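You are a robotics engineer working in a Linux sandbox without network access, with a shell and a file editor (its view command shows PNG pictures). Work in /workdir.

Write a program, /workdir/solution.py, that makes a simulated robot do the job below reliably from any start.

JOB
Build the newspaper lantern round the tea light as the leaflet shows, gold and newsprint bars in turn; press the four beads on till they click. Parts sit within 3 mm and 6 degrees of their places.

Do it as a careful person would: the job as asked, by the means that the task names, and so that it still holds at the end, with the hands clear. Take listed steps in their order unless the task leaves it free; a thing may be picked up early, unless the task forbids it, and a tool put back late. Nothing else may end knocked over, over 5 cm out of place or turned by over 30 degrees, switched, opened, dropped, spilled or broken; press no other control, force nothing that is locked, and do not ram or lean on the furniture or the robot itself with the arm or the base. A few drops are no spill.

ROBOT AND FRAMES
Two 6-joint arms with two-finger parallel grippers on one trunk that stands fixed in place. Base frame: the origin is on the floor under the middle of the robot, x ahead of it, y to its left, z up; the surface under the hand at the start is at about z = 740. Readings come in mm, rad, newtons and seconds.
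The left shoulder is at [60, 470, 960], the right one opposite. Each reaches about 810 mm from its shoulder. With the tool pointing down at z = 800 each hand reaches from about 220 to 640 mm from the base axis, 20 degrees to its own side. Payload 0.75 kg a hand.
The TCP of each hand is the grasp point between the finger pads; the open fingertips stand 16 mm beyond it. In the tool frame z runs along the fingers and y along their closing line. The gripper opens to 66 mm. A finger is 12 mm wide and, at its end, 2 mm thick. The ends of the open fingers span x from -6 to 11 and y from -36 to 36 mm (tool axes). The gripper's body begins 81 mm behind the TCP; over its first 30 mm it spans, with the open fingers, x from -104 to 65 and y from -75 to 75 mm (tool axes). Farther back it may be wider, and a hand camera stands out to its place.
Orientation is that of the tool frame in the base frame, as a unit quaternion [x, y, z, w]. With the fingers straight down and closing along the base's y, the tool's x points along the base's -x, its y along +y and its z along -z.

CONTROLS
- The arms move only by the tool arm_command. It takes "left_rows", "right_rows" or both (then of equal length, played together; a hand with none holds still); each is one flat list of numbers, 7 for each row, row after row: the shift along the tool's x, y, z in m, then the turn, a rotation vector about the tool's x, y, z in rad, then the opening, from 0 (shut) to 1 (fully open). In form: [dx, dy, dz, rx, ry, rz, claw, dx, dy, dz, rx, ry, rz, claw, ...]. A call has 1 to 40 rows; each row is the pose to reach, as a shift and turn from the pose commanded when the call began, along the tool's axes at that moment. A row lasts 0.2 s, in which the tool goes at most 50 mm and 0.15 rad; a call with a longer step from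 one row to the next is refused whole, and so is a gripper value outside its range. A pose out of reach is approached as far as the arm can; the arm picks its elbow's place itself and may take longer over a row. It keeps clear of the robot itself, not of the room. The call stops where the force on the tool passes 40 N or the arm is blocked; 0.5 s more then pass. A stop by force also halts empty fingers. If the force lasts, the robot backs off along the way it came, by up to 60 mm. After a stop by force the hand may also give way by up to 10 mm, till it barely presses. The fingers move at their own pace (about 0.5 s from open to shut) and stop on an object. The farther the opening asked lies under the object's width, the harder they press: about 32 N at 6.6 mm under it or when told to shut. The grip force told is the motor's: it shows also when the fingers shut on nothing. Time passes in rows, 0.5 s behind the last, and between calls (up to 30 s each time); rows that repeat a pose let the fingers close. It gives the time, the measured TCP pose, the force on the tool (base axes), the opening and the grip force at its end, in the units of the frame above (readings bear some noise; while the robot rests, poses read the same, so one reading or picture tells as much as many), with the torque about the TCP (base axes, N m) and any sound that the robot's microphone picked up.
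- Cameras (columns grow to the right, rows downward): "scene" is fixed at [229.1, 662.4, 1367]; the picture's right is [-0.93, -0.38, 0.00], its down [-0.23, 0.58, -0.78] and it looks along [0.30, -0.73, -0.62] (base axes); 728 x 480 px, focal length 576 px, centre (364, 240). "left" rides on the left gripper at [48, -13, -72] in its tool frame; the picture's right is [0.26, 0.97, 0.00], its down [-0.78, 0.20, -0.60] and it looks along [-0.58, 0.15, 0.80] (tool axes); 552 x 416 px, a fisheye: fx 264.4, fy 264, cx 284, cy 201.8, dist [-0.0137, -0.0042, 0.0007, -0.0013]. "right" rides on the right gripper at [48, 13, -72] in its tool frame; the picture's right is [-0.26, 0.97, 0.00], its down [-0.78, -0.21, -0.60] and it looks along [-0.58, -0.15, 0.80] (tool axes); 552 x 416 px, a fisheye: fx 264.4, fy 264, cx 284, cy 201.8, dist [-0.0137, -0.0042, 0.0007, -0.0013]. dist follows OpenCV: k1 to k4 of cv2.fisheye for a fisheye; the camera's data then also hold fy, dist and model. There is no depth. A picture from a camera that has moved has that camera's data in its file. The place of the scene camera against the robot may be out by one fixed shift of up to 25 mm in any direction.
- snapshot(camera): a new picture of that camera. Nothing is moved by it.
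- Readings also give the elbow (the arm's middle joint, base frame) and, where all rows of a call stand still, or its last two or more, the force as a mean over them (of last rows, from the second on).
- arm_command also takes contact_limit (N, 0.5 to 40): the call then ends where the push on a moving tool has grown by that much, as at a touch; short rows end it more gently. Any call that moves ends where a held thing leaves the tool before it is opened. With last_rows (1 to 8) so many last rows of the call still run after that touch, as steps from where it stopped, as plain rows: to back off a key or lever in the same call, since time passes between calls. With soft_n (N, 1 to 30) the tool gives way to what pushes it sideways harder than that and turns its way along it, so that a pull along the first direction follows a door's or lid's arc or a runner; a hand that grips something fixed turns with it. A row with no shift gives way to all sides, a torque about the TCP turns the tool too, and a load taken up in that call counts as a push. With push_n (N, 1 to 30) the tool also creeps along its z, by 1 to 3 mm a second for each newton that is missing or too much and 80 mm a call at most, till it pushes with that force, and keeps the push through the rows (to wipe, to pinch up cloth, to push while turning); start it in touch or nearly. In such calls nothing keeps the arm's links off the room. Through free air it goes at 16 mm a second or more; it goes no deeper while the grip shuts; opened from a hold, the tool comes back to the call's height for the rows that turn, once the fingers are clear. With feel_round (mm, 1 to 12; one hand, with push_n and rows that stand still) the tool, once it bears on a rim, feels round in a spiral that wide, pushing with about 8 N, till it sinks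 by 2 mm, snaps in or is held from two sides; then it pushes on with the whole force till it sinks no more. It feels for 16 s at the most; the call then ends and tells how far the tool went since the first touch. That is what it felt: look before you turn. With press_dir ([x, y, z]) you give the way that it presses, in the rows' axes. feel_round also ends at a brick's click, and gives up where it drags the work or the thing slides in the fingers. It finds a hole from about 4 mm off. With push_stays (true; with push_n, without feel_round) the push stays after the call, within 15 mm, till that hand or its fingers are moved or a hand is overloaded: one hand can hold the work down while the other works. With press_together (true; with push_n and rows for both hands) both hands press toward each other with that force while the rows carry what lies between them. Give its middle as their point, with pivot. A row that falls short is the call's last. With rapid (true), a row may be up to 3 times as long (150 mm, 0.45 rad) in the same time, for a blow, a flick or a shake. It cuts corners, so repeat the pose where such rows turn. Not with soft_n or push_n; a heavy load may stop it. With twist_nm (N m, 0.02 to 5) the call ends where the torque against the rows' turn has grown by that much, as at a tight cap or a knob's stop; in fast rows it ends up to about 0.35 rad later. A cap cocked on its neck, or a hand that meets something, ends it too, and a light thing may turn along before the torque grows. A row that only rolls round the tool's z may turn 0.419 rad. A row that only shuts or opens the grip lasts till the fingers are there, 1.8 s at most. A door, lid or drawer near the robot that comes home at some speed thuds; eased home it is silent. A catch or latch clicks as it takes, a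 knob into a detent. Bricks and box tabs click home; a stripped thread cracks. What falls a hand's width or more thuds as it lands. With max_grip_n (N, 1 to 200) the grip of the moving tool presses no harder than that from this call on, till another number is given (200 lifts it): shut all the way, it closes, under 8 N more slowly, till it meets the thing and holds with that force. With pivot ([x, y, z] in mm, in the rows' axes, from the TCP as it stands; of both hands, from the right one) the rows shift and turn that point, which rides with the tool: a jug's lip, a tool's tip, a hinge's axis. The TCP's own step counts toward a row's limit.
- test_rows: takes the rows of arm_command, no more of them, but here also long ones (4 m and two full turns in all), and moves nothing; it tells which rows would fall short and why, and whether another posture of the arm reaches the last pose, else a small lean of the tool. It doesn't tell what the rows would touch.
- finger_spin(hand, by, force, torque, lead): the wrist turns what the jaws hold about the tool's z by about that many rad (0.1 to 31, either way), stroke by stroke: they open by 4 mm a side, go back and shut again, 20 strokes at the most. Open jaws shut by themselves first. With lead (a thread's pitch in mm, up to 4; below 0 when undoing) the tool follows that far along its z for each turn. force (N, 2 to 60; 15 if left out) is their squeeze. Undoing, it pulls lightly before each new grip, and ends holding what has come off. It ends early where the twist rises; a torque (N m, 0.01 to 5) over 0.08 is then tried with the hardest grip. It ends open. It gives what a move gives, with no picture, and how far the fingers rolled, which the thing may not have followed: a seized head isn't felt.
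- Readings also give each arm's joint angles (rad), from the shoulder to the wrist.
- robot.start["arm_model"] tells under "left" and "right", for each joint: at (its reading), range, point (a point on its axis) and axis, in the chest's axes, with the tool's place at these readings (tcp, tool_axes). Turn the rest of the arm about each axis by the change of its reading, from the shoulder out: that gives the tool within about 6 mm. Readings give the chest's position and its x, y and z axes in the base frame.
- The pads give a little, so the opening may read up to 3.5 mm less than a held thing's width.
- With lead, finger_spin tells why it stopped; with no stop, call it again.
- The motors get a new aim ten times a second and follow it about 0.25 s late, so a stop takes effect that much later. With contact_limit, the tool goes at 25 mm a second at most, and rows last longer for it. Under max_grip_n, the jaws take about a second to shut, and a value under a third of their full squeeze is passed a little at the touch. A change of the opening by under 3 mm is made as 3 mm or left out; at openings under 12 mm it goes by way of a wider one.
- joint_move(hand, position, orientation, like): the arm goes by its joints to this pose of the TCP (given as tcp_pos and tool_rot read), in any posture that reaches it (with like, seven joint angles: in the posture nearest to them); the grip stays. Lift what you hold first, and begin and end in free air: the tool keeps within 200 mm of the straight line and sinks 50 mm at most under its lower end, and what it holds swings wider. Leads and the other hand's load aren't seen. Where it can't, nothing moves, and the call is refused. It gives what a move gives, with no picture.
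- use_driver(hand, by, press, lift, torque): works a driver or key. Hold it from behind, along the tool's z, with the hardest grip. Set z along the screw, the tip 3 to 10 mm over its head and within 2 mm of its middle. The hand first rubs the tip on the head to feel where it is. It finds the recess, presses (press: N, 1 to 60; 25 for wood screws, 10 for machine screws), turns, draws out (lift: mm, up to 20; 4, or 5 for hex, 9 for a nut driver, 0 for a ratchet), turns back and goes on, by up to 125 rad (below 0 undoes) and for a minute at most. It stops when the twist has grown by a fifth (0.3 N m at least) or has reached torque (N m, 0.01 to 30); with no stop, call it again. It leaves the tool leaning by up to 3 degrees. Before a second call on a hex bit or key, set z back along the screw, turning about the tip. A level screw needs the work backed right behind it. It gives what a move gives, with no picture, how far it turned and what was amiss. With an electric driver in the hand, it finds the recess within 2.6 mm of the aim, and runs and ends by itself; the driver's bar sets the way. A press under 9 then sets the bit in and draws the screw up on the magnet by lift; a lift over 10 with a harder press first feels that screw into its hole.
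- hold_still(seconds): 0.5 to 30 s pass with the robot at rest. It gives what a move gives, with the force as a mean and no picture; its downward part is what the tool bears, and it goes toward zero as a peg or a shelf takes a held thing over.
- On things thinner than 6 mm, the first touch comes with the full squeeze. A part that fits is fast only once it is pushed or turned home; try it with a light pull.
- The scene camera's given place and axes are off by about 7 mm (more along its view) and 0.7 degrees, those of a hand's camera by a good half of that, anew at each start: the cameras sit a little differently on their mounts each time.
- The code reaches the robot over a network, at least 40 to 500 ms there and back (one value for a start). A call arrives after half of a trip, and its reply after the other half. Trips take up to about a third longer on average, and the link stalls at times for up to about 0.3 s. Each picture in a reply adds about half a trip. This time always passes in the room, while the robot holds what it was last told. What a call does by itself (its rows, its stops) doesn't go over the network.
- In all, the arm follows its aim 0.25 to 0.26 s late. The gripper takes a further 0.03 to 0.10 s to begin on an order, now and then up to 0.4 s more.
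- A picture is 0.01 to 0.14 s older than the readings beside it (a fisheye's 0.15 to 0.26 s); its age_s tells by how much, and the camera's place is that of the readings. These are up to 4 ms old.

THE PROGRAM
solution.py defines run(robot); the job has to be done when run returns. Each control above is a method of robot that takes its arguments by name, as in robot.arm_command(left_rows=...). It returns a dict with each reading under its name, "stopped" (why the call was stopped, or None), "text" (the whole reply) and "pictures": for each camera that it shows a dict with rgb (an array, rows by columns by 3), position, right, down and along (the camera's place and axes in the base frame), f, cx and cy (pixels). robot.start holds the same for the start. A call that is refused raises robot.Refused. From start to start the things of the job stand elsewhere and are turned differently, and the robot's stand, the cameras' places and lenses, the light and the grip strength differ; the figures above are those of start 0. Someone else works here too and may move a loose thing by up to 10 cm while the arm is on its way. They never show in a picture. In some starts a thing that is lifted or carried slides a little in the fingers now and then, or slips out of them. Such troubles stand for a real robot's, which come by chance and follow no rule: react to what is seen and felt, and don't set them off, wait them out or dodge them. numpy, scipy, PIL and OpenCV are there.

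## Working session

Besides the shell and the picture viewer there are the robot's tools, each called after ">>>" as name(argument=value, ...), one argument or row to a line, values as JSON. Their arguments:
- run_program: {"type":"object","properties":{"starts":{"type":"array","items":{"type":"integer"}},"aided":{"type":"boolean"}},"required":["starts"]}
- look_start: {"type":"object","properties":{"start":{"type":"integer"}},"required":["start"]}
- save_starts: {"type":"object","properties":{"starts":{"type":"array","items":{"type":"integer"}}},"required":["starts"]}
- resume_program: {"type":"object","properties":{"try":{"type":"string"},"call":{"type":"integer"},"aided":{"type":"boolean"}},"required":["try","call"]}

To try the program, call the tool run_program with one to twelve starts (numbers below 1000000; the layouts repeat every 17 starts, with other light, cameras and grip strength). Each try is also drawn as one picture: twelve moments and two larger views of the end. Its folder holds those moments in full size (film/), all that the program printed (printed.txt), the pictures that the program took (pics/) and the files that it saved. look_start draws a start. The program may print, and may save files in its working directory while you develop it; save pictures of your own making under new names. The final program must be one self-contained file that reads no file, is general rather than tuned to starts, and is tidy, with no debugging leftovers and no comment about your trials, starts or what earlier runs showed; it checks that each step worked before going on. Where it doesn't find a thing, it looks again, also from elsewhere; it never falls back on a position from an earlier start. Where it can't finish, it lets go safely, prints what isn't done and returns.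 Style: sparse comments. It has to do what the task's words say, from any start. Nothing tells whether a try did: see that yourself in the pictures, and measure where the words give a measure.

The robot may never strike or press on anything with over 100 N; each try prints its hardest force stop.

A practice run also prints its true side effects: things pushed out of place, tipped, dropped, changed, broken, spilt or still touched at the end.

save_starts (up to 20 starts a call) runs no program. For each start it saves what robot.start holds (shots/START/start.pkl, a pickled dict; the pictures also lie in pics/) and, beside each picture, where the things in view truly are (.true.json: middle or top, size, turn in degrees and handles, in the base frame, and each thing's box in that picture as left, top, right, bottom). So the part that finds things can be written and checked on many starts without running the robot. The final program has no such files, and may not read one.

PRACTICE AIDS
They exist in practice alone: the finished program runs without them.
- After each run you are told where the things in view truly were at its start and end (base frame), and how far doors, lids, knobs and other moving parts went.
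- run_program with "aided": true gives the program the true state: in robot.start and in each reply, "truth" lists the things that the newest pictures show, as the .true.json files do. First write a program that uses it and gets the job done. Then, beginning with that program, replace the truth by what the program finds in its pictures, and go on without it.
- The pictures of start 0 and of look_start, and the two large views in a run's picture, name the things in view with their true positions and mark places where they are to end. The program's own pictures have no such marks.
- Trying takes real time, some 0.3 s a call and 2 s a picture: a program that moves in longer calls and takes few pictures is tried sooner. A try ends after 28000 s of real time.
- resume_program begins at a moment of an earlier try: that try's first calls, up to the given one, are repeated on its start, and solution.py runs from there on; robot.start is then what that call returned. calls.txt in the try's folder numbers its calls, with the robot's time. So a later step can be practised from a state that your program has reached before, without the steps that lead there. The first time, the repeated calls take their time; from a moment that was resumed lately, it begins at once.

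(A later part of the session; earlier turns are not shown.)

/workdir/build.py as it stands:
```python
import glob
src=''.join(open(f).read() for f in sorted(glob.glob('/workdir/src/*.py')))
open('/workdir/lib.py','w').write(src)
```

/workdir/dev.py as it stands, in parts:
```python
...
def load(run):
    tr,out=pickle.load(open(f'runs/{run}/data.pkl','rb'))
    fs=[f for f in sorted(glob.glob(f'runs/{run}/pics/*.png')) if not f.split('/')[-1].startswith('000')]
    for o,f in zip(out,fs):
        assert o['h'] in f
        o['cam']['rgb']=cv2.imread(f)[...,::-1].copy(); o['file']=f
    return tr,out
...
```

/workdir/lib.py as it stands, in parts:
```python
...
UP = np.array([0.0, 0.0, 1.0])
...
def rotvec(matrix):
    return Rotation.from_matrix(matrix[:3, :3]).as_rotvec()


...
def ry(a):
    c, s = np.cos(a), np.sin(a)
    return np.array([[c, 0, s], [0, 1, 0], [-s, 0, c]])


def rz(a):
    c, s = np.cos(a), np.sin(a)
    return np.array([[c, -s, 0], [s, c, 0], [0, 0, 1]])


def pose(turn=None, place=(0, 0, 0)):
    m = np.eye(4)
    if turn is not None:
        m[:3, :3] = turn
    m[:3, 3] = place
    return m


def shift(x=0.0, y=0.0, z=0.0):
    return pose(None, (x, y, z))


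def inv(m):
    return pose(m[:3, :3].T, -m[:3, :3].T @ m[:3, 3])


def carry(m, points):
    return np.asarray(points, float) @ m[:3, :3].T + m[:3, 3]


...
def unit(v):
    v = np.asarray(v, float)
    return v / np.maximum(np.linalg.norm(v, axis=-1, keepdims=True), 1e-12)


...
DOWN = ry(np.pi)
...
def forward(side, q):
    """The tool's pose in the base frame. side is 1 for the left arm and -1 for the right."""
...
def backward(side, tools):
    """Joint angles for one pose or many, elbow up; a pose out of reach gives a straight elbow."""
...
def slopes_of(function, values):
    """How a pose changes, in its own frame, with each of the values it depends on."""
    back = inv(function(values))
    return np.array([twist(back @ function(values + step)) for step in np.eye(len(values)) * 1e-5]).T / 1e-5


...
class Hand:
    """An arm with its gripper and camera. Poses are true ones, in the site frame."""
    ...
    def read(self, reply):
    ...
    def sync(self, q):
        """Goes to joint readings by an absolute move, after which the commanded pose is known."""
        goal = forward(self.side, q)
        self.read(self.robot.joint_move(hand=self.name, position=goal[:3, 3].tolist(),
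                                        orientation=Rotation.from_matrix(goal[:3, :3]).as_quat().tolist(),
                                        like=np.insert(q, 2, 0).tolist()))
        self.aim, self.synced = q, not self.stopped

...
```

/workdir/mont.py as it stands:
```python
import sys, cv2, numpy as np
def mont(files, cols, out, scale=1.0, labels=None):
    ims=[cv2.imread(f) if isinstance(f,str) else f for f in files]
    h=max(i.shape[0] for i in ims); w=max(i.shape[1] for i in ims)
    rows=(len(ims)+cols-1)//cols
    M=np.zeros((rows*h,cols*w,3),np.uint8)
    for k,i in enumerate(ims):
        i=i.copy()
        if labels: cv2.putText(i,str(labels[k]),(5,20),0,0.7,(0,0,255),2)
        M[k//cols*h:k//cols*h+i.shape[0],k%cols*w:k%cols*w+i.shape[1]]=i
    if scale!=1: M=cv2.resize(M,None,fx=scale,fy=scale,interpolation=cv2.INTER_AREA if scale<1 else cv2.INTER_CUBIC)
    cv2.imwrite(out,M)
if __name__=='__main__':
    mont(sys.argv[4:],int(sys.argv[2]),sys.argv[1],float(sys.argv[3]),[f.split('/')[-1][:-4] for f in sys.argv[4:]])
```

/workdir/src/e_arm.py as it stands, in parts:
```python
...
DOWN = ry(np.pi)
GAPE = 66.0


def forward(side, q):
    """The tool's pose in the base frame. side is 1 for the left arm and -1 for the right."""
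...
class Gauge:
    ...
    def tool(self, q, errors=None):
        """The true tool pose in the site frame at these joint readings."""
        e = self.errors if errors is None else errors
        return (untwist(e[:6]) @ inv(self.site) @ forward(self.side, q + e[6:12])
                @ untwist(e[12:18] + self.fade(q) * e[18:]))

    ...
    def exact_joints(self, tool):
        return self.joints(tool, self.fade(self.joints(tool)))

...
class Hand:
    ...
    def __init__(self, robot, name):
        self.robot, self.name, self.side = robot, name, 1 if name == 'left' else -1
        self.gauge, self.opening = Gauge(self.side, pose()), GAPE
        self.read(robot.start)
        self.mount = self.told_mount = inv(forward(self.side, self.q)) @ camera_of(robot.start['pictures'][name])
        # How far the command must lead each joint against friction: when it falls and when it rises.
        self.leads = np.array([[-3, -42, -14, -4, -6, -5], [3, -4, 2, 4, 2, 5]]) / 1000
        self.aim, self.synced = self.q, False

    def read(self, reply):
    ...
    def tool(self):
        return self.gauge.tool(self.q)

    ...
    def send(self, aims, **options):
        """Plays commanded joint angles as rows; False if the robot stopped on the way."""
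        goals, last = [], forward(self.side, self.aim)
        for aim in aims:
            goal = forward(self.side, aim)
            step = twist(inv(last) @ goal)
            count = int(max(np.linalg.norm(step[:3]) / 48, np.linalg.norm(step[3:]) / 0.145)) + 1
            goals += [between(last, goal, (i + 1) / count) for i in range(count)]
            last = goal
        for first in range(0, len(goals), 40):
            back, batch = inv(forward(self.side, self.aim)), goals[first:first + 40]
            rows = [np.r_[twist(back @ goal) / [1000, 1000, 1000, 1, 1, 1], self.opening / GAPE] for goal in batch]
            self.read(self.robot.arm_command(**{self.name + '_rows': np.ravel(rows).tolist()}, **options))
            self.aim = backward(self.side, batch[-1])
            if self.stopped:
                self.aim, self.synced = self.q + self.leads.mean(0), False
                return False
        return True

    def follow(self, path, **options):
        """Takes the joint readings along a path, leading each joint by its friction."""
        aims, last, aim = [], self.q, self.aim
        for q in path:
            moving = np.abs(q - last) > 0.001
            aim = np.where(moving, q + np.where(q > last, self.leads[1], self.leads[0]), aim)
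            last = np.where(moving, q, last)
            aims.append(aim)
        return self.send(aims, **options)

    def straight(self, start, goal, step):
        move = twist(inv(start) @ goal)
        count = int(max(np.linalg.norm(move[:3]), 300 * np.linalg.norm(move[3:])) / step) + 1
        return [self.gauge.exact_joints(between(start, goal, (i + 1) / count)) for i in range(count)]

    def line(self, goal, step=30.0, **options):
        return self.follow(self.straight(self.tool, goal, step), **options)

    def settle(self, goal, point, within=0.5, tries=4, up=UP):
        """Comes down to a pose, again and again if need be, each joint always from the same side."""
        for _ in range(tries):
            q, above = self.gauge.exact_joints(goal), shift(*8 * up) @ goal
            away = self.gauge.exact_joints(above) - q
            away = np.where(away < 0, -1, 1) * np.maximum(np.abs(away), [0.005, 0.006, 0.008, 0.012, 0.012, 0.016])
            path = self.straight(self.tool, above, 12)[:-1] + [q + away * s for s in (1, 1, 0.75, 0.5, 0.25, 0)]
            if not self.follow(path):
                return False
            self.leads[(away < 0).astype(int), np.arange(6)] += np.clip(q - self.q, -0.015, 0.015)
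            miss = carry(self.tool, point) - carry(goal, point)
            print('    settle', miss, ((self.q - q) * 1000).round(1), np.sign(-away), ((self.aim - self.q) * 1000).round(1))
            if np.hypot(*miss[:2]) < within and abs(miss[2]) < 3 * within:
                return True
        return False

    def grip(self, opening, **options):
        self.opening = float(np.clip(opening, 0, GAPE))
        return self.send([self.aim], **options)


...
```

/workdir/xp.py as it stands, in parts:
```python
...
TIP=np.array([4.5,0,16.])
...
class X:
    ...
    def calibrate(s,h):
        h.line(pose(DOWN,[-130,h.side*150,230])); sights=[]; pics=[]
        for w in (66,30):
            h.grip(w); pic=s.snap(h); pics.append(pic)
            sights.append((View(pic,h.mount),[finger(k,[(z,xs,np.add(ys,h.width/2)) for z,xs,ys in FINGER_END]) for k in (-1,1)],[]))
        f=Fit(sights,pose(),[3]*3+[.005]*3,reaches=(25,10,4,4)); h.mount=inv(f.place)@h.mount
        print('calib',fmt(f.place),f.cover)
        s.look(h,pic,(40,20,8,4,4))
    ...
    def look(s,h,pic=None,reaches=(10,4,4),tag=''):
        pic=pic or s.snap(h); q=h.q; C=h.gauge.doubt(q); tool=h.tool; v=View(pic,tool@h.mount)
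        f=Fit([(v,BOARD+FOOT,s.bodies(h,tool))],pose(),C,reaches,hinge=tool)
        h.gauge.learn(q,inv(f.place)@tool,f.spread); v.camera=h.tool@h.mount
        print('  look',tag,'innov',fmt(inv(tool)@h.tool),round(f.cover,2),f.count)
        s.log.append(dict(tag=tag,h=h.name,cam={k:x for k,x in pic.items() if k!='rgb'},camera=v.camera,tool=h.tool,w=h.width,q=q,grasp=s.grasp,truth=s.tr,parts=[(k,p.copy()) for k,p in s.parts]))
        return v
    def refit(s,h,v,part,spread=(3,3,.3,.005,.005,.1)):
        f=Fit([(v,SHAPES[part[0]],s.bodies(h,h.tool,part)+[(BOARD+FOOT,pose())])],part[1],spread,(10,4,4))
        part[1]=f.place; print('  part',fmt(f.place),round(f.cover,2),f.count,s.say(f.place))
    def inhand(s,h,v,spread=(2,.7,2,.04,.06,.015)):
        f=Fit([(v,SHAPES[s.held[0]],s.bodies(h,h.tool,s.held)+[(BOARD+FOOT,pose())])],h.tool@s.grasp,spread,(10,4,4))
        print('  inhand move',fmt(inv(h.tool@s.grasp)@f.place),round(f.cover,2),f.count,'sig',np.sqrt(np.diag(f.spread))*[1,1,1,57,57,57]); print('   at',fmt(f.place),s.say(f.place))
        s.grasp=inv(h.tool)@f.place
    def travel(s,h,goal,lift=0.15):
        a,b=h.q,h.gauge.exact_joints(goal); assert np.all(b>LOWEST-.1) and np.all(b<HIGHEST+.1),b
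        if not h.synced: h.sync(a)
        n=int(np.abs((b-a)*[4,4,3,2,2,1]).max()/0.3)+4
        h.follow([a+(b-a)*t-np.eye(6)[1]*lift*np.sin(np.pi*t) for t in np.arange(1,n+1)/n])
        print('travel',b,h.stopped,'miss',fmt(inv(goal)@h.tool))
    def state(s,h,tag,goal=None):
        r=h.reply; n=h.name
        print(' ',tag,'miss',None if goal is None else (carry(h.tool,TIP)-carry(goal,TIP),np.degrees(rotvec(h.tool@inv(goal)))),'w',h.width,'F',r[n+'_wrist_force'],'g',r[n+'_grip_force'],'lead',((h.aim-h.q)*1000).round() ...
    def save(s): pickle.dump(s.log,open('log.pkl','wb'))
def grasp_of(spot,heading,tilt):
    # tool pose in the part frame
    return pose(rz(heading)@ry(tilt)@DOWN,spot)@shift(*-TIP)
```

>>> run_program(
  starts=[0],
  aided=true,
)

```text
start 0: the program ran to its end; ended at 144 s after 75 calls; force stops 0; side effects: none; picture: runs/012_start0/film.png
truly, at the start (base frame, mm): battery tea light middle [367.0, 43.0, 770.0], turned -70.0 degrees; gold bar middle [474.0, 137.0, 759.0], turned 159.0 degrees; gold bar middle [420.0, -28.0, 759.0], turned 85.0 degrees; newsprint bar middle [573.0, 123.0, 759.0], turned 114.0 degrees; newsprint bar middle [413.0, -165.0, 759.0], turned 0.0 degrees; gold bar middle [413.0, 195.0, 759.0], turned 0.0 degrees; gold bar middle [413.0, -115.0, 759.0], turned 0.0 degrees; newsprint bar middle [416.0, 274.0, 757.0], turned 139.0 degrees; newsprint bar middle [413.0, -265.0, 759.0], turned 0.0 degrees; bangle crown middle [541.0, 243.0, 756.0], turned -94.0 degrees; top bead middle [564.0, -287.0, 760.0], turned 38.0 degrees; top bead middle [351.0, -33.0, 760.0], turned 141.0 degrees; top bead middle [621.0, -203.0, 760.0], turned -69.0 degrees; top bead middle [616.0, -151.0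, 760.0], turned -47.0 degrees; lantern foot middle [508.0, -10.0, 797.0], turned -90.0 degrees; blue work board middle [488.0, -10.0, 751.0], turned -90.0 degrees
truly, at the end (base frame, mm): battery tea light middle [367.0, 43.0, 770.0], turned -70.0 degrees; gold bar middle [474.0, 137.0, 759.0], turned 159.0 degrees; gold bar middle [420.0, -28.0, 759.0], turned 85.0 degrees; newsprint bar middle [573.0, 123.0, 759.0], turned 114.0 degrees; newsprint bar middle [413.0, -165.0, 759.0], turned 0.0 degrees; gold bar middle [413.0, 195.0, 759.0], turned 0.0 degrees; gold bar middle [413.0, -115.0, 759.0], turned 0.0 degrees; newsprint bar middle [416.0, 274.0, 757.0], turned 139.0 degrees; newsprint bar middle [413.0, -265.0, 759.0], turned 0.0 degrees; bangle crown middle [541.0, 243.0, 756.0], turned -94.0 degrees; top bead middle [351.0, -33.0, 760.0], turned 141.0 degrees; top bead middle [621.0, -203.0, 760.0], turned -69.0 degrees; top bead middle [616.0, -151.0, 760.0], turned -47.0 degrees; lantern foot middle [508.0, -10.0, 797.0], turned -90.0 degrees; blue work board middle [488.0, -10.0, 751.0], turned -90.0 degrees; lantern leaflet middle [793.0, -7.0, 873.0], turned -94.0 degrees
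 1.361, 0.288]
left_elbow: [25.1, 479.9, 1263.9]
right_tcp_pos: [421.3, -24.7, 915.9]
right_tool_rot: [-0.625, 0.672, 0.216, 0.334]
right_wrist_force: [-3.1, -1.9, 1.8]
right_mean force: [-3.33, -2.41, 1.91]
right_moment: [0.07, -0.02, -0.09]
right_width: 65.9
right_grip_force: 0.1
right_joint angles: [0.75, 0.457, 0.0, 1.637, 0.942, 0.51, -1.47]
right_elbow: [196.0, -343.0, 1203.0]
right joints allow a turn about the tool's z of: [4.538, -1.571]
chest position: [0.1, 0.0, 960.1]
chest axes: [[1.0, 0.0, 0.0], [0.0, 1.0, 0.0], [0.0, 0.0, 1.0]]
zero8 dt 2.4 mean [-2.  -1.3 -8.4  0.6 10.2  7.1  2.  -0.2 -9.6] std [0.07 0.15 0.6  0.14 0.88 0.38 0.45 0.18 0.16] diffstd [0.07 0.03 0.08 0.08 0.21 0.23 0.25 0.19 0.18]
updown dt 2.41 mean [ -0.7  -0.4  -3.6  -0.1   6.3  -2.7 -10.9   6.3   7.9] std [0.22 0.13 0.24 0.13 0.77 1.26 2.79 0.74 5.19] diffstd [0.19 0.3  0.32 0.28 1.46 1.82 2.1  1.06 3.81]
updown+still dt 3.0 mean [ -0.8  -0.5  -3.6  -0.    5.9  -2.4 -12.9   6.3  11.4] std [0.57 0.42 0.61 0.48 1.56 3.26 2.73 1.76 2.62] diffstd [0.51 0.5  0.63 0.38 1.31 3.58 3.46 1.94 3.31]
updown limit dt 3.99 mean [ -0.9  -0.   -3.1   1.    5.8  -4.  -15.5   6.6  14.2] std [0.67 0.36 0.42 0.94 1.46 1.89 1.14 0.84 1.43] diffstd [0.47 0.32 0.35 0.49 1.33 1.94 1.33 0.89 1.55]
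jm same dt 1.0 mean [ -1.4  -0.3  -5.3   1.3   8.5  -1.9 -14.3   5.6  13.3] std [0.12 0.2  0.52 0.29 0.56 0.85 0.32 0.71 0.26] diffstd [0.07 0.06 0.11 0.28 0.34 0.47 0.28 0.8  0.19]
time_s: 116.2
left_tcp_pos: [299.3, 400.2, 996.5]
left_tool_rot: [-0.002, 1.0, 0.003, -0.007]
left_wrist_force: [-0.1, 1.0, -0.3]
left_moment: [-0.01, 0.04, 0.02]
left_width: 65.9
left_grip_force: 0.1
left_joint angles: [0.284, -0.328, 0.0, 2.124, 0.0, 1.361, 0.288]
left_elbow: [21.0, 480.9, 1263.1]
right_tcp_pos: [422.0, -24.3, 916.6]
right_tool_rot: [-0.624, 0.674, 0.216, 0.331]
right_wrist_force: [-1.4, -0.6, 3.0]
right_moment: [-0.06, 0.1, 0.17]
right_width: 65.9
right_grip_force: 0.1
right_joint angles: [0.75, 0.459, 0.0, 1.63, 0.925, 0.515, -1.447]
right_elbow: [196.0, -342.9, 1203.0]
chest position: [0.1, 0.0, 960.1]
chest axes: [[1.0, 0.0, 0.0], [0.0, 1.0, 0.0], [0.0, 0.0, 1.0]]
jm back dt 2.11 mean [ 0.3 -0.7 -2.2 -2.6  4.3 -1.5 -0.4  5.2 -3.7] std [0.17 0.21 0.26 0.79 0.95 2.47 2.94 3.8  2.72] diffstd [0.16 0.25 0.34 0.86 1.11 2.85 3.24 4.31 2.74]
hold dt 1.29 mean [-0.7 -1.6 -5.9 -1.4  7.3  3.9 -2.9  1.4 -3.2] std [0.26 0.16 0.78 0.29 0.7  1.1  0.15 0.61 0.16] diffstd [0.08 0.05 0.07 0.19 0.14 0.21 0.26 0.35 0.19]
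```

```bash
cd /workdir; grep -v "^left\|^chest" runs/012_start0/printed.txt | cut -c1-250
```

```text
zero1 dt 1.01 mean [-2.3 -0.7 -6.2  1.7  6.7  6.8  2.8 -0.4 -9.4] std [0.06 0.15 0.44 0.3  0.61 0.33 0.49 0.16 0.27] diffstd [0.04 0.03 0.06 0.11 0.12 0.2  0.4  0.33 0.24]
time_s: 13.8
right_tcp_pos: [421.3, -24.7, 915.9]
right_tool_rot: [-0.625, 0.672, 0.216, 0.334]
right_wrist_force: [-3.1, -1.9, 1.8]
right_mean force: [-3.33, -2.41, 1.91]
right_moment: [0.07, -0.02, -0.09]
right_width: 65.9
right_grip_force: 0.1
right_joint angles: [0.75, 0.457, 0.0, 1.637, 0.942, 0.51, -1.47]
right_elbow: [196.0, -343.0, 1203.0]
right joints allow a turn about the tool's z of: [4.538, -1.571]
zero8 dt 2.4 mean [-2.  -1.3 -8.4  0.6 10.2  7.1  2.  -0.2 -9.6] std [0.07 0.15 0.6  0.14 0.88 0.38 0.45 0.18 0.16] diffstd [0.07 0.03 0.08 0.08 0.21 0.23 0.25 0.19 0.18]
updown dt 2.41 mean [ -0.7  -0.4  -3.6  -0.1   6.3  -2.7 -10.9   6.3   7.9] std [0.22 0.13 0.24 0.13 0.77 1.26 2.79 0.74 5.19] diffstd [0.19 0.3  0.32 0.28 1.46 1.82 2.1  1.06 3.81]
updown+still dt 3.0 mean [ -0.8  -0.5  -3.6  -0.    5.9  -2.4 -12.9   6.3  11.4] std [0.57 0.42 0.61 0.48 1.56 3.26 2.73 1.76 2.62] diffstd [0.51 0.5  0.63 0.38 1.31 3.58 3.46 1.94 3.31]
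updown limit dt 3.99 mean [ -0.9  -0.   -3.1   1.    5.8  -4.  -15.5   6.6  14.2] std [0.67 0.36 0.42 0.94 1.46 1.89 1.14 0.84 1.43] diffstd [0.47 0.32 0.35 0.49 1.33 1.94 1.33 0.89 1.55]
jm same dt 1.0 mean [ -1.4  -0.3  -5.3   1.3   8.5  -1.9 -14.3   5.6  13.3] std [0.12 0.2  0.52 0.29 0.56 0.85 0.32 0.71 0.26] diffstd [0.07 0.06 0.11 0.28 0.34 0.47 0.28 0.8  0.19]
time_s: 116.2
right_tcp_pos: [422.0, -24.3, 916.6]
right_tool_rot: [-0.624, 0.674, 0.216, 0.331]
right_wrist_force: [-1.4, -0.6, 3.0]
right_moment: [-0.06, 0.1, 0.17]
right_width: 65.9
right_grip_force: 0.1
right_joint angles: [0.75, 0.459, 0.0, 1.63, 0.925, 0.515, -1.447]
right_elbow: [196.0, -342.9, 1203.0]
jm back dt 2.11 mean [ 0.3 -0.7 -2.2 -2.6  4.3 -1.5 -0.4  5.2 -3.7] std [0.17 0.21 0.26 0.79 0.95 2.47 2.94 3.8  2.72] diffstd [0.16 0.25 0.34 0.86 1.11 2.85 3.24 4.31 2.74]
hold dt 1.29 mean [-0.7 -1.6 -5.9 -1.4  7.3  3.9 -2.9  1.4 -3.2] std [0.26 0.16 0.78 0.29 0.7  1.1  0.15 0.61 0.16] diffstd [0.08 0.05 0.07 0.19 0.14 0.21 0.26 0.35 0.19]
```

```bash
cd /workdir; cat > solution.py <<'E'
import sys; sys.path.insert(0,'/workdir')
from xp import *
def run(robot):
  h=Hand(robot,'right'); Hand(robot,'left').sync(backward(1,pose(DOWN,[300,400,1000]))); out=[]
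  for q0 in ([0.6,0.88,0.75,0.62,1.07,-1.11],[0.75,0.45,1.63,0.94,0.51,-1.46]):
    q0=np.array(q0); M=forward(-1,q0); h.sync(q0-[0,.1,0,0,0,0]); h.sync(q0)
    def test(name,f,n=11):
        T=[];t=h.reply['time_s']
        for i in range(n): f(); N=forward(-1,h.q); T.append(np.r_[N[:3,3]-M[:3,3],rotvec(N@inv(M))*1000])
        T=np.array(T)[1:]; print(name,'mean',T.mean(0).round(1),'std',T.std(0).round(2))
    def rows(r,**k): h.read(robot.arm_command(right_rows=[float(x) for x in np.ravel(r)],**k))
    up=M[:3,:3].T@UP/1000
    test('updown2',lambda:rows([[*up*d,0,0,0,1] for d in (40,40,12,10,8,6,4,2,0)]))
    test('updown4',lambda:rows([[*up*d,0,0,0,1] for d in (40,40,12,8,4,0)]))
    test('updown1',lambda:rows([[*up*d,0,0,0,1] for d in (40,40,12,9,7,5,4,3,2,1,0)]))
    test('updown2rot',lambda:rows([[*up*d,0,1e-4*d,0,1] for d in (40,40,12,10,8,6,4,2,0)]))
    test('updown2tail',lambda:rows([[*up*d,0,0,0,1] for d in (40,40,12,10,8,6,4,2,.3,.2,.1,.05,0)]))
    test('jm',lambda:(h.sync(backward(-1,shift(z=35)@M)),h.sync(q0)),8)
E
```

```text
(no output)
```

>>> run_program(
  starts=[0],
  aided=true,
)

```text
start 0: the program ran to its end; ended at 345 s after 147 calls; force stops 0; side effects: none; picture: runs/013_start0/film.png
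truly, at the start (base frame, mm): battery tea light middle [367.0, 43.0, 770.0], turned -70.0 degrees; gold bar middle [474.0, 137.0, 759.0], turned 159.0 degrees; gold bar middle [420.0, -28.0, 759.0], turned 85.0 degrees; newsprint bar middle [573.0, 123.0, 759.0], turned 114.0 degrees; newsprint bar middle [413.0, -165.0, 759.0], turned 0.0 degrees; gold bar middle [413.0, 195.0, 759.0], turned 0.0 degrees; gold bar middle [413.0, -115.0, 759.0], turned 0.0 degrees; newsprint bar middle [416.0, 274.0, 757.0], turned 139.0 degrees; newsprint bar middle [413.0, -265.0, 759.0], turned 0.0 degrees; bangle crown middle [541.0, 243.0, 756.0], turned -94.0 degrees; top bead middle [564.0, -287.0, 760.0], turned 38.0 degrees; top bead middle [351.0, -33.0, 760.0], turned 141.0 degrees; top bead middle [621.0, -203.0, 760.0], turned -69.0 degrees; top bead middle [616.0, -151.0, 760.0], turned -47.0 degrees; lantern foot middle [508.0, -10.0, 797.0], turned -90.0 degrees; blue work board middle [488.0, -10.0, 751.0], turned -90.0 degrees
truly, at the end (base frame, mm): battery tea light middle [367.0, 43.0, 770.0], turned -70.0 degrees; gold bar middle [474.0, 137.0, 759.0], turned 159.0 degrees; gold bar middle [420.0, -28.0, 759.0], turned 85.0 degrees; newsprint bar middle [573.0, 123.0, 759.0], turned 114.0 degrees; newsprint bar middle [413.0, -165.0, 759.0], turned 0.0 degrees; gold bar middle [413.0, 195.0, 759.0], turned 0.0 degrees; gold bar middle [413.0, -115.0, 759.0], turned 0.0 degrees; newsprint bar middle [416.0, 274.0, 757.0], turned 139.0 degrees; newsprint bar middle [413.0, -265.0, 759.0], turned 0.0 degrees; bangle crown middle [541.0, 243.0, 756.0], turned -94.0 degrees; top bead middle [351.0, -33.0, 760.0], turned 141.0 degrees; top bead middle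 [621.0, -203.0, 760.0], turned -69.0 degrees; top bead middle [616.0, -151.0, 760.0], turned -47.0 degrees; lantern foot middle [508.0, -10.0, 797.0], turned -90.0 degrees; blue work board middle [488.0, -10.0, 751.0], turned -90.0 degrees; lantern leaflet middle [793.0, -7.0, 873.0], turned -94.0 degrees
updown2 mean [ -1.   -1.7 -19.5 -25.8  25.    1.6] std [0.45 0.24 1.5  1.71 2.08 2.97]
updown4 mean [ -1.   -1.5 -20.3 -26.1  26.    0.5] std [0.53 0.24 1.46 1.32 2.27 1.11]
updown1 mean [ -1.3  -2.  -21.  -27.5  28.    1.1] std [0.33 0.21 0.92 1.03 1.73 0.48]
updown2rot mean [ -1.2  -1.4 -18.9 -25.3  24.6   0.4] std [0.44 0.43 1.68 1.53 2.48 0.71]
updown2tail mean [ -1.2  -1.9 -19.9 -25.7  26.    0.3] std [0.41 0.34 1.1  0.6  1.22 1.05]
jm mean [ -0.6  -1.3 -17.1 -23.9  21.8   0.6] std [0.33 0.25 1.6  1.63 1.87 0.65]
updown2 mean [-0.9 -0.2 -3.2 -7.   6.4  7.1] std [0.38 0.39 0.35 0.47 0.64 1.04]
updown4 mean [-1.2 -0.  -3.2 -7.6  6.   6.8] std [0.47 0.58 0.56 0.89 1.17 1.69]
updown1 mean [-0.8 -0.3 -3.3 -8.5  4.9  3.8] std [0.37 0.37 0.54 0.75 0.74 0.41]
updown2rot mean [-0.8 -0.3 -3.5 -8.7  4.8  4.1] std [0.73 0.29 0.45 0.74 0.84 1.24]
updown2tail mean [-0.9 -0.9 -3.9 -9.5  5.3  4. ] std [0.47 0.42 0.36 0.67 0.76 1.43]
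jm mean [-1.   0.2 -2.9 -9.2  4.1  5.9] std [0.11 0.12 0.22 0.28 0.34 0.59]
```

```bash
cd /workdir; cat > t10.py <<'E'
from dev import *
for q0,(L,R) in zip(([0.6,0.88,0.69,0.62,1.07,-1.11],[0.75,0.45,1.63,0.94,0.51,-1.46]),pickle.load(open('runs/011_start0/log.pkl','rb'))):
    q0=np.array(q0); A=[];b=[]
    T=[]
    for a,q,F in L:
        M=forward(-1,q0+q); J=slopes_of(lambda j:forward(-1,j),q0+q); J[:3]=M[:3,:3]@J[:3]/1000; J[3:]=M[:3,:3]@J[3:]
        A.append(np.c_[np.linalg.inv(J.T)[:3]*(a-q),np.eye(3)]); b.append(F)
    A=np.vstack(A); b=np.hstack(b); k=np.linalg.lstsq(A,b,rcond=None)[0]; print(k,(A@k-b).std())
for run in ['008_start4','008_start9']:
  for L,side in zip(pickle.load(open(f'runs/{run}/log.pkl','rb')),(-1,1)):
    T=[];D=[]
    for l in L[8:]:
        q=l['q']; M=forward(side,q); J=slopes_of(lambda j:forward(side,j),q); J[:3]=M[:3,:3]@J[:3]/1000; J[3:]=M[:3,:3]@J[3:]
        T.append(J.T@np.r_[l['f'],l['m']]); D.append(l['qc']-q)
    T=np.array(T);D=np.array(D); print([ (round(np.polyfit(D[:,j],T[:,j],1)[0],1),round(np.corrcoef(D[:,j],T[:,j])[0,1],2)) for j in range(6)])
E
python t10.py | sed 's/np.float64//g'
```

```text
[ 60.46 -96.12 -71.03 119.26 244.1  107.32  -9.04  -5.65   2.15] 5.923662952739811
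[   7.53  -69.16 -129.54    2.22  108.23   22.1     1.55    0.88    2.97] 1.7162333142115884
[((-152.8), (-0.38)), ((-52.2), (-0.42)), ((-280.2), (-0.65)), ((-28.7), (-0.27)), ((-13.6), (-0.03)), ((-4.0), (-0.34))]
[((-30.5), (-0.32)), ((-65.5), (-0.64)), ((-280.1), (-0.82)), ((0.2), (0.01)), ((9.6), (0.04)), ((-2.8), (-0.27))]
[((-90.2), (-0.25)), ((-43.7), (-0.4)), ((-338.9), (-0.58)), ((-44.1), (-0.5)), ((-58.5), (-0.18)), ((-2.9), (-0.25))]
[((-22.5), (-0.26)), ((-73.0), (-0.63)), ((-344.1), (-0.86)), ((-7.1), (-0.25)), ((-23.2), (-0.08)), ((-0.4), (-0.05))]
```

```bash
cd /workdir; python - <<'E'
s=open('src/e_arm.py').read()
s=s.replace('''        # How far the command must lead each joint against friction: when it falls and when it rises.
        self.leads = np.array([[-3, -42, -14, -4, -6, -5], [3, -4, 2, 4, 2, 5]]) / 1000
        self.aim, self.synced = self.q, False
''','''        self.aim, self.trim, self.synced = self.q, np.zeros(6), False
''').replace("self.leads.mean(0)","LEADS.mean(0)")
s=s.replace("GAPE = 66.0\n","""GAPE = 66.0
# How far the command must lead each joint against friction and sag: when it falls and when it rises.
LEADS = np.array([[-2.5, -54, -13, -2, -3, -2], [2.5, -6, -1, 2, 3, 2]]) / 1000
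""")
s=s.replace("q + np.where(q > last, self.leads[1], self.leads[0]), aim)","q + self.trim + np.where(q > last, LEADS[1], LEADS[0]), aim)")
i=s.index("    def settle"); j=s.index("    def grip")
s=s[:i]+'''    def settle(self, goal, point, within=0.6, tries=4, up=UP):
        """Comes down to a pose, again and again if need be, each joint always from the same side."""
        self.trim = np.zeros(6)
        for attempt in range(tries):
            q, above = self.gauge.exact_joints(goal), shift(*9 * up) @ goal
            away = self.gauge.exact_joints(above) - q
            away = np.where(away < 0, -1, 1) * np.maximum(np.abs(away), [0.004, 0.012, 0.01, 0.008, 0.008, 0.008])
            away[1] = -abs(away[1])
            path = self.straight(self.tool, above, 15)[:-1] + [q + away * s for s in (1, 1, 0.75, 0.5, 0.25, 0)]
            if not self.follow(path):
                return False
            miss = carry(self.tool, point) - carry(goal, point)
            print('    settle', miss, ((self.q - q) * 1000).round(1), np.sign(-away))
            self.trim += np.clip(q - self.q, -0.015, 0.015) * (0.9 if attempt == 0 else 0.5)
            if np.hypot(*miss[:2]) < within and abs(miss[2]) < 2.5:
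                return True
        return False

'''+s[j:]
s=s.replace('''        return self.send([self.aim], **options)
''','''        rows = [0.0] * 6 + [self.opening / GAPE]
        self.read(self.robot.arm_command(**{self.name + '_rows': rows}, **options))
''')
open('src/e_arm.py','w').write(s)
s=open('xp.py').read()
s=s.replace("        if not h.synced: h.sync(a)\n","        if not h.synced: h.sync(a)\n        h.trim=np.zeros(6)\n")
s+='''
def aim_camera(h,eye,target,roll):
    z=unit(np.subtract(target,eye)); x=unit(np.cross(z,UP)); return pose(np.c_[x,np.cross(z,x),z]@rz(roll),eye)@inv(h.mount)
'''
open('xp.py','w').write(s)
E
python build.py; cat > solution.py <<'E'
import sys; sys.path.insert(0,'/workdir')
from xp import *
def pick(x,h,part,G,opening,spread,**kw):
    print('=====',part[0]); h.opening=opening
    x.travel(h,shift(z=60)@part[1]@G); v=x.look(h,tag='hover'); x.refit(h,v,part,spread)
    g=shift(z=22)@part[1]@G; h.settle(g,TIP,0.8)
    g=part[1]@G; h.line(g,4); x.state(h,'down',g); v=x.look(h,tag='pre'); x.refit(h,v,part,spread)
    h.grip(0,**kw); x.state(h,'shut',g)
    x.held=part; x.grasp=inv(h.tool)@part[1]
    h.line(shift(z=110)@h.tool,25); v=x.look(h,tag='lifted'); x.inhand(h,v,(1.5,1.5,1.5,.03,.03,.03))
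def put(x,h,o,top,spread=(1.5,1.5,1.5,.03,.03,.03)):
    x.travel(h,shift(z=20)@top@inv(x.grasp),0.05); v=x.look(h,tag='over'); x.inhand(h,v,spread); x.look(o,tag='obs')
    g=shift(z=4)@top@inv(x.grasp); h.settle(g,x.grasp[:3,3])
def leave(x,h,slot,w):
    part=x.held; h.grip(w); x.held=None; part[1]=slot
    h.line(shift(z=100)@h.tool,15); v=x.look(h,tag='after'); x.refit(h,v,part,(2,2,5,.05,.1,.05))
def run(robot):
    x=X(robot); h=x.hands['right']; o=x.hands['left']; x.calibrate(o); x.calibrate(h)
    cam=np.array([-150,230,210.]); g=pose(rz(-0.9)@ry(-0.3)@DOWN,[-120,200,140]); x.travel(o,g); x.look(o,tag='obs')
    def near(p): return min(x.parts,key=lambda a:np.linalg.norm(a[1][:2,3]-p))
    try:
        p=near((-141,53)); p[1]=pose(rz(1.0),p[1][:3,3]); pick(x,h,p,grasp_of((0,0,9),0,-0.45),50,(3,3,.3,.005,.005,.001))
        slot=pose(rz(np.pi/2),(0,0,18)); put(x,h,o,shift(z=5)@slot,(1.5,1.5,1.5,.03,.03,.001)); g=shift(z=0.5)@slot@inv(x.grasp); h.line(g,2); x.state(h,'bottom',g); leave(x,h,slot,46)
        for k,(src,post,tilt) in enumerate([((-157,-23),(-42,-42),-0.3),((108,-141),(42,-42),-0.6),((56,-277),(-42,42),-0.55)]):
            p=near(src); p[1]=pose(rz(0.8),p[1][:3,3]); pick(x,h,p,pose(ry(tilt)@DOWN)@shift(-4.5,0,-12),28,(3,3,.3,.001,.001,.001))
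            slot=pose(rz(0.8),(*post,89)); put(x,h,o,shift(z=9)@slot,(1.5,1.5,1.5,.001,.001,.001))
            for dz in (4,0):
                g=shift(z=dz)@slot@inv(x.grasp); h.line(g,2); x.state(h,'in',g)
            v=x.look(h,tag='in'); x.inhand(h,v,(1.5,1.5,1.5,.001,.001,.001))
            if k==0:
                for f in (4,8,12,16,22):
                    d=h.tool[:3,:3].T@-UP
                    h.read(robot.arm_command(right_rows=[0,0,0,0,0,0,0]*3,push_n=f,press_dir=d.tolist())); x.state(h,f'push{f}',g); print(h.reply['text'].split('left_tcp')[0])
                h.synced=False; h.aim=h.q+LEADS.mean(0)
            else:
                q=h.q.copy(); a=h.aim.copy(); J=slopes_of(lambda j:h.gauge.tool(j)@x.grasp,q)[:3]; tau=-(h.tool@x.grasp)[2,:3]@J/1000
                for f in (4,8,12,16,20,25):
                    h.send([a+tau*f/np.array([200,200,200,60,60,20])]); x.state(h,f'push{f}',g); print(h.reply['text'].split('left_tcp')[0])
                h.send([a])
            v=x.look(h,tag='pressed'); x.inhand(h,v,(1.5,1.5,1.5,.001,.001,.001)); x.look(o,tag='obs')
            leave(x,h,slot,28)
    finally: x.save()
E
```

```text
(no output)
```

>>> run_program(
  starts=[0],
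  aided=true,
)

```text
start 0: the program ran to its end; ended at 176 s after 125 calls; force stops 1, the hardest at 40 N; side effects: none; picture: runs/014_start0/film.png
truly, at the start (base frame, mm): battery tea light middle [367.0, 43.0, 770.0], turned -70.0 degrees; gold bar middle [474.0, 137.0, 759.0], turned 159.0 degrees; gold bar middle [420.0, -28.0, 759.0], turned 85.0 degrees; newsprint bar middle [573.0, 123.0, 759.0], turned 114.0 degrees; newsprint bar middle [413.0, -165.0, 759.0], turned 0.0 degrees; gold bar middle [413.0, 195.0, 759.0], turned 0.0 degrees; gold bar middle [413.0, -115.0, 759.0], turned 0.0 degrees; newsprint bar middle [416.0, 274.0, 757.0], turned 139.0 degrees; newsprint bar middle [413.0, -265.0, 759.0], turned 0.0 degrees; bangle crown middle [541.0, 243.0, 756.0], turned -94.0 degrees; top bead middle [564.0, -287.0, 760.0], turned 38.0 degrees; top bead middle [351.0, -33.0, 760.0], turned 141.0 degrees; top bead middle [621.0, -203.0, 760.0], turned -69.0 degrees; top bead middle [616.0, -151.0, 760.0], turned -47.0 degrees; lantern foot middle [508.0, -10.0, 797.0], turned -90.0 degrees; blue work board middle [488.0, -10.0, 751.0], turned -90.0 degrees
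truly, at the end (base frame, mm): battery tea light middle [513.0, -25.0, 793.0], turned -35.0 degrees; gold bar middle [474.0, 137.0, 759.0], turned 159.0 degrees; gold bar middle [420.0, -28.0, 759.0], turned 85.0 degrees; newsprint bar middle [573.0, 123.0, 759.0], turned 114.0 degrees; newsprint bar middle [413.0, -165.0, 759.0], turned 0.0 degrees; gold bar middle [413.0, 195.0, 759.0], turned 0.0 degrees; gold bar middle [413.0, -115.0, 759.0], turned 0.0 degrees; newsprint bar middle [417.0, 275.0, 757.0], turned 140.0 degrees; bangle crown middle [541.0, 243.0, 756.0], turned -94.0 degrees; top bead middle [456.0, -96.0, 760.0], turned -40.0 degrees; top bead middle [621.0, -203.0, 760.0], turned -69.0 degrees; top bead middle [550.0, -51.0, 844.0], turned 31.0 degrees; lantern foot middle [508.0, -10.0, 797.0], turned -89.0 degrees; blue work board middle [488.0, -10.0, 751.0], turned -90.0 degrees; lantern leaflet middle [793.0, -7.0, 873.0], turned -94.0 degrees
.03] rv[0.17 0.02 0.14] 0.95 246
  inhand move [ 0.01 -0.02  0.02] rv[0. 0. 0.] 0.0 0 sig [1.48 1.45 1.44 0.06 0.06 0.06]
   at [-41.73  43.38 117.45] rv[-0.15  0.24 45.86] TRUE light [  5. -15.  23.] yaw -34 tilt 0
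  look obs innov [-0.06  0.02 -0.05] rv[ 0.    0.01 -0.01] 0.97 143
    settle [ 0.61 -0.2  -0.75] [-1.5  3.9 -6.2  3.4  6.   0.1] [-1.  1.  1. -1. -1.  1.]
    settle [ 0.14 -0.3   0.04] [ 0.1 -3.   7.3 -4.  -8.6  2.8] [-1.  1.  1. -1. -1.  1.]
  in miss (array([ 1.32, -0.89,  1.51]), array([-0.06, -0.22,  0.03])) w 0.0 F [-0.3, -0.5, 4.6] g 25.2 lead [ 1. -5. -4.  4. -5. -0.] None [] 161.6
  in miss (array([ 1.34, -1.18,  1.71]), array([-0.06, -0.29, -0.18])) w 0.0 F [4.0, 2.7, 6.1] g 24.8 lead [ 4. -4. -1.  9. -4. -5.] None [] 163.0
  look in innov [-0.41 -0.25 -0.04] rv[0.05 0.1  0.12] 0.86 249
  inhand move [ 0. -0.  0.] rv[0. 0. 0.] 0.0 0 sig [1.5  1.5  1.5  0.06 0.06 0.06]
   at [-40.37  41.59  91.62] rv[-0.22 -0.22 45.51] TRUE light [  5. -15.  23.] yaw -34 tilt 0
  push4 miss (array([ 1.4 , -3.96, -4.43]), array([-0.57,  0.34, -0.4 ])) w 0.0 F [-0.2, -3.9, 7.0] g 25.1 lead [ 8.  2.  1.  4.  3. -2.] None [] 164.6
time_s: 164.6

  push8 miss (array([ -4.94,  -7.9 , -21.71]), array([-2.03,  1.65, -0.24])) w 0.0 F [1.7, 2.4, 2.1] g 25.3 lead [ 4. -5. -3.  1.  8. -1.] None [] 165.6
time_s: 165.6

  push12 miss (array([-10.52, -11.64, -35.06]), array([-3.46,  2.8 , -0.11])) w 0.0 F [1.6, 2.5, 3.7] g 24.8 lead [ 1. -8. -2.  0.  6. -0.] None [] 166.6
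time_s: 166.6

  push16 miss (array([-13.89, -15.94, -45.35]), array([-4.6 ,  3.68, -0.17])) w 0.0 F [1.2, 1.8, 3.1] g 25.0 lead [ 1. -7. -0.  1.  6. -1.] None [] 167.6
time_s: 167.6

  push20 miss (array([-18.14, -21.56, -56.69]), array([-5.88,  4.63, -0.15])) w 0.0 F [1.2, 1.0, 3.0] g 24.3 lead [ 1. -5. -5.  1.  8. -0.] None [] 168.6
time_s: 168.6

  push25 miss (array([-22.62, -25.83, -67.63]), array([-7.14,  5.55, -0.08])) w 0.0 F [3.8, 5.9, 7.6] g 24.5 lead [-1. -2. -1.  2.  9. -1.] None [] 169.6
time_s: 169.6

  look pressed innov [0.17 0.01 0.35] rv[-0.03  0.22  0.11] 0.62 173
  inhand move [-0.02  0.02 -0.03] rv[0. 0. 0.] 0.0 0 sig [1.46 1.48 1.4  0.06 0.06 0.06]
   at [-50.76  36.25  56.28] rv[-1.78  3.01 45.83] TRUE gold [-88. -18.   7.] yaw 85 tilt 0
  look obs innov [-0.05  0.01 -0.05] rv[ 0.01  0.   -0.01] 0.97 142
  look after innov [-0.08 -0.25 -0.45] rv[ 0.02 -0.04 -0.11] 0.96 220
  part [-42.05  42.07  88.99] rv[ 0.   -0.   45.84] 0.14 3 TRUE light [  5. -15.  23.] yaw -35 tilt 0
```

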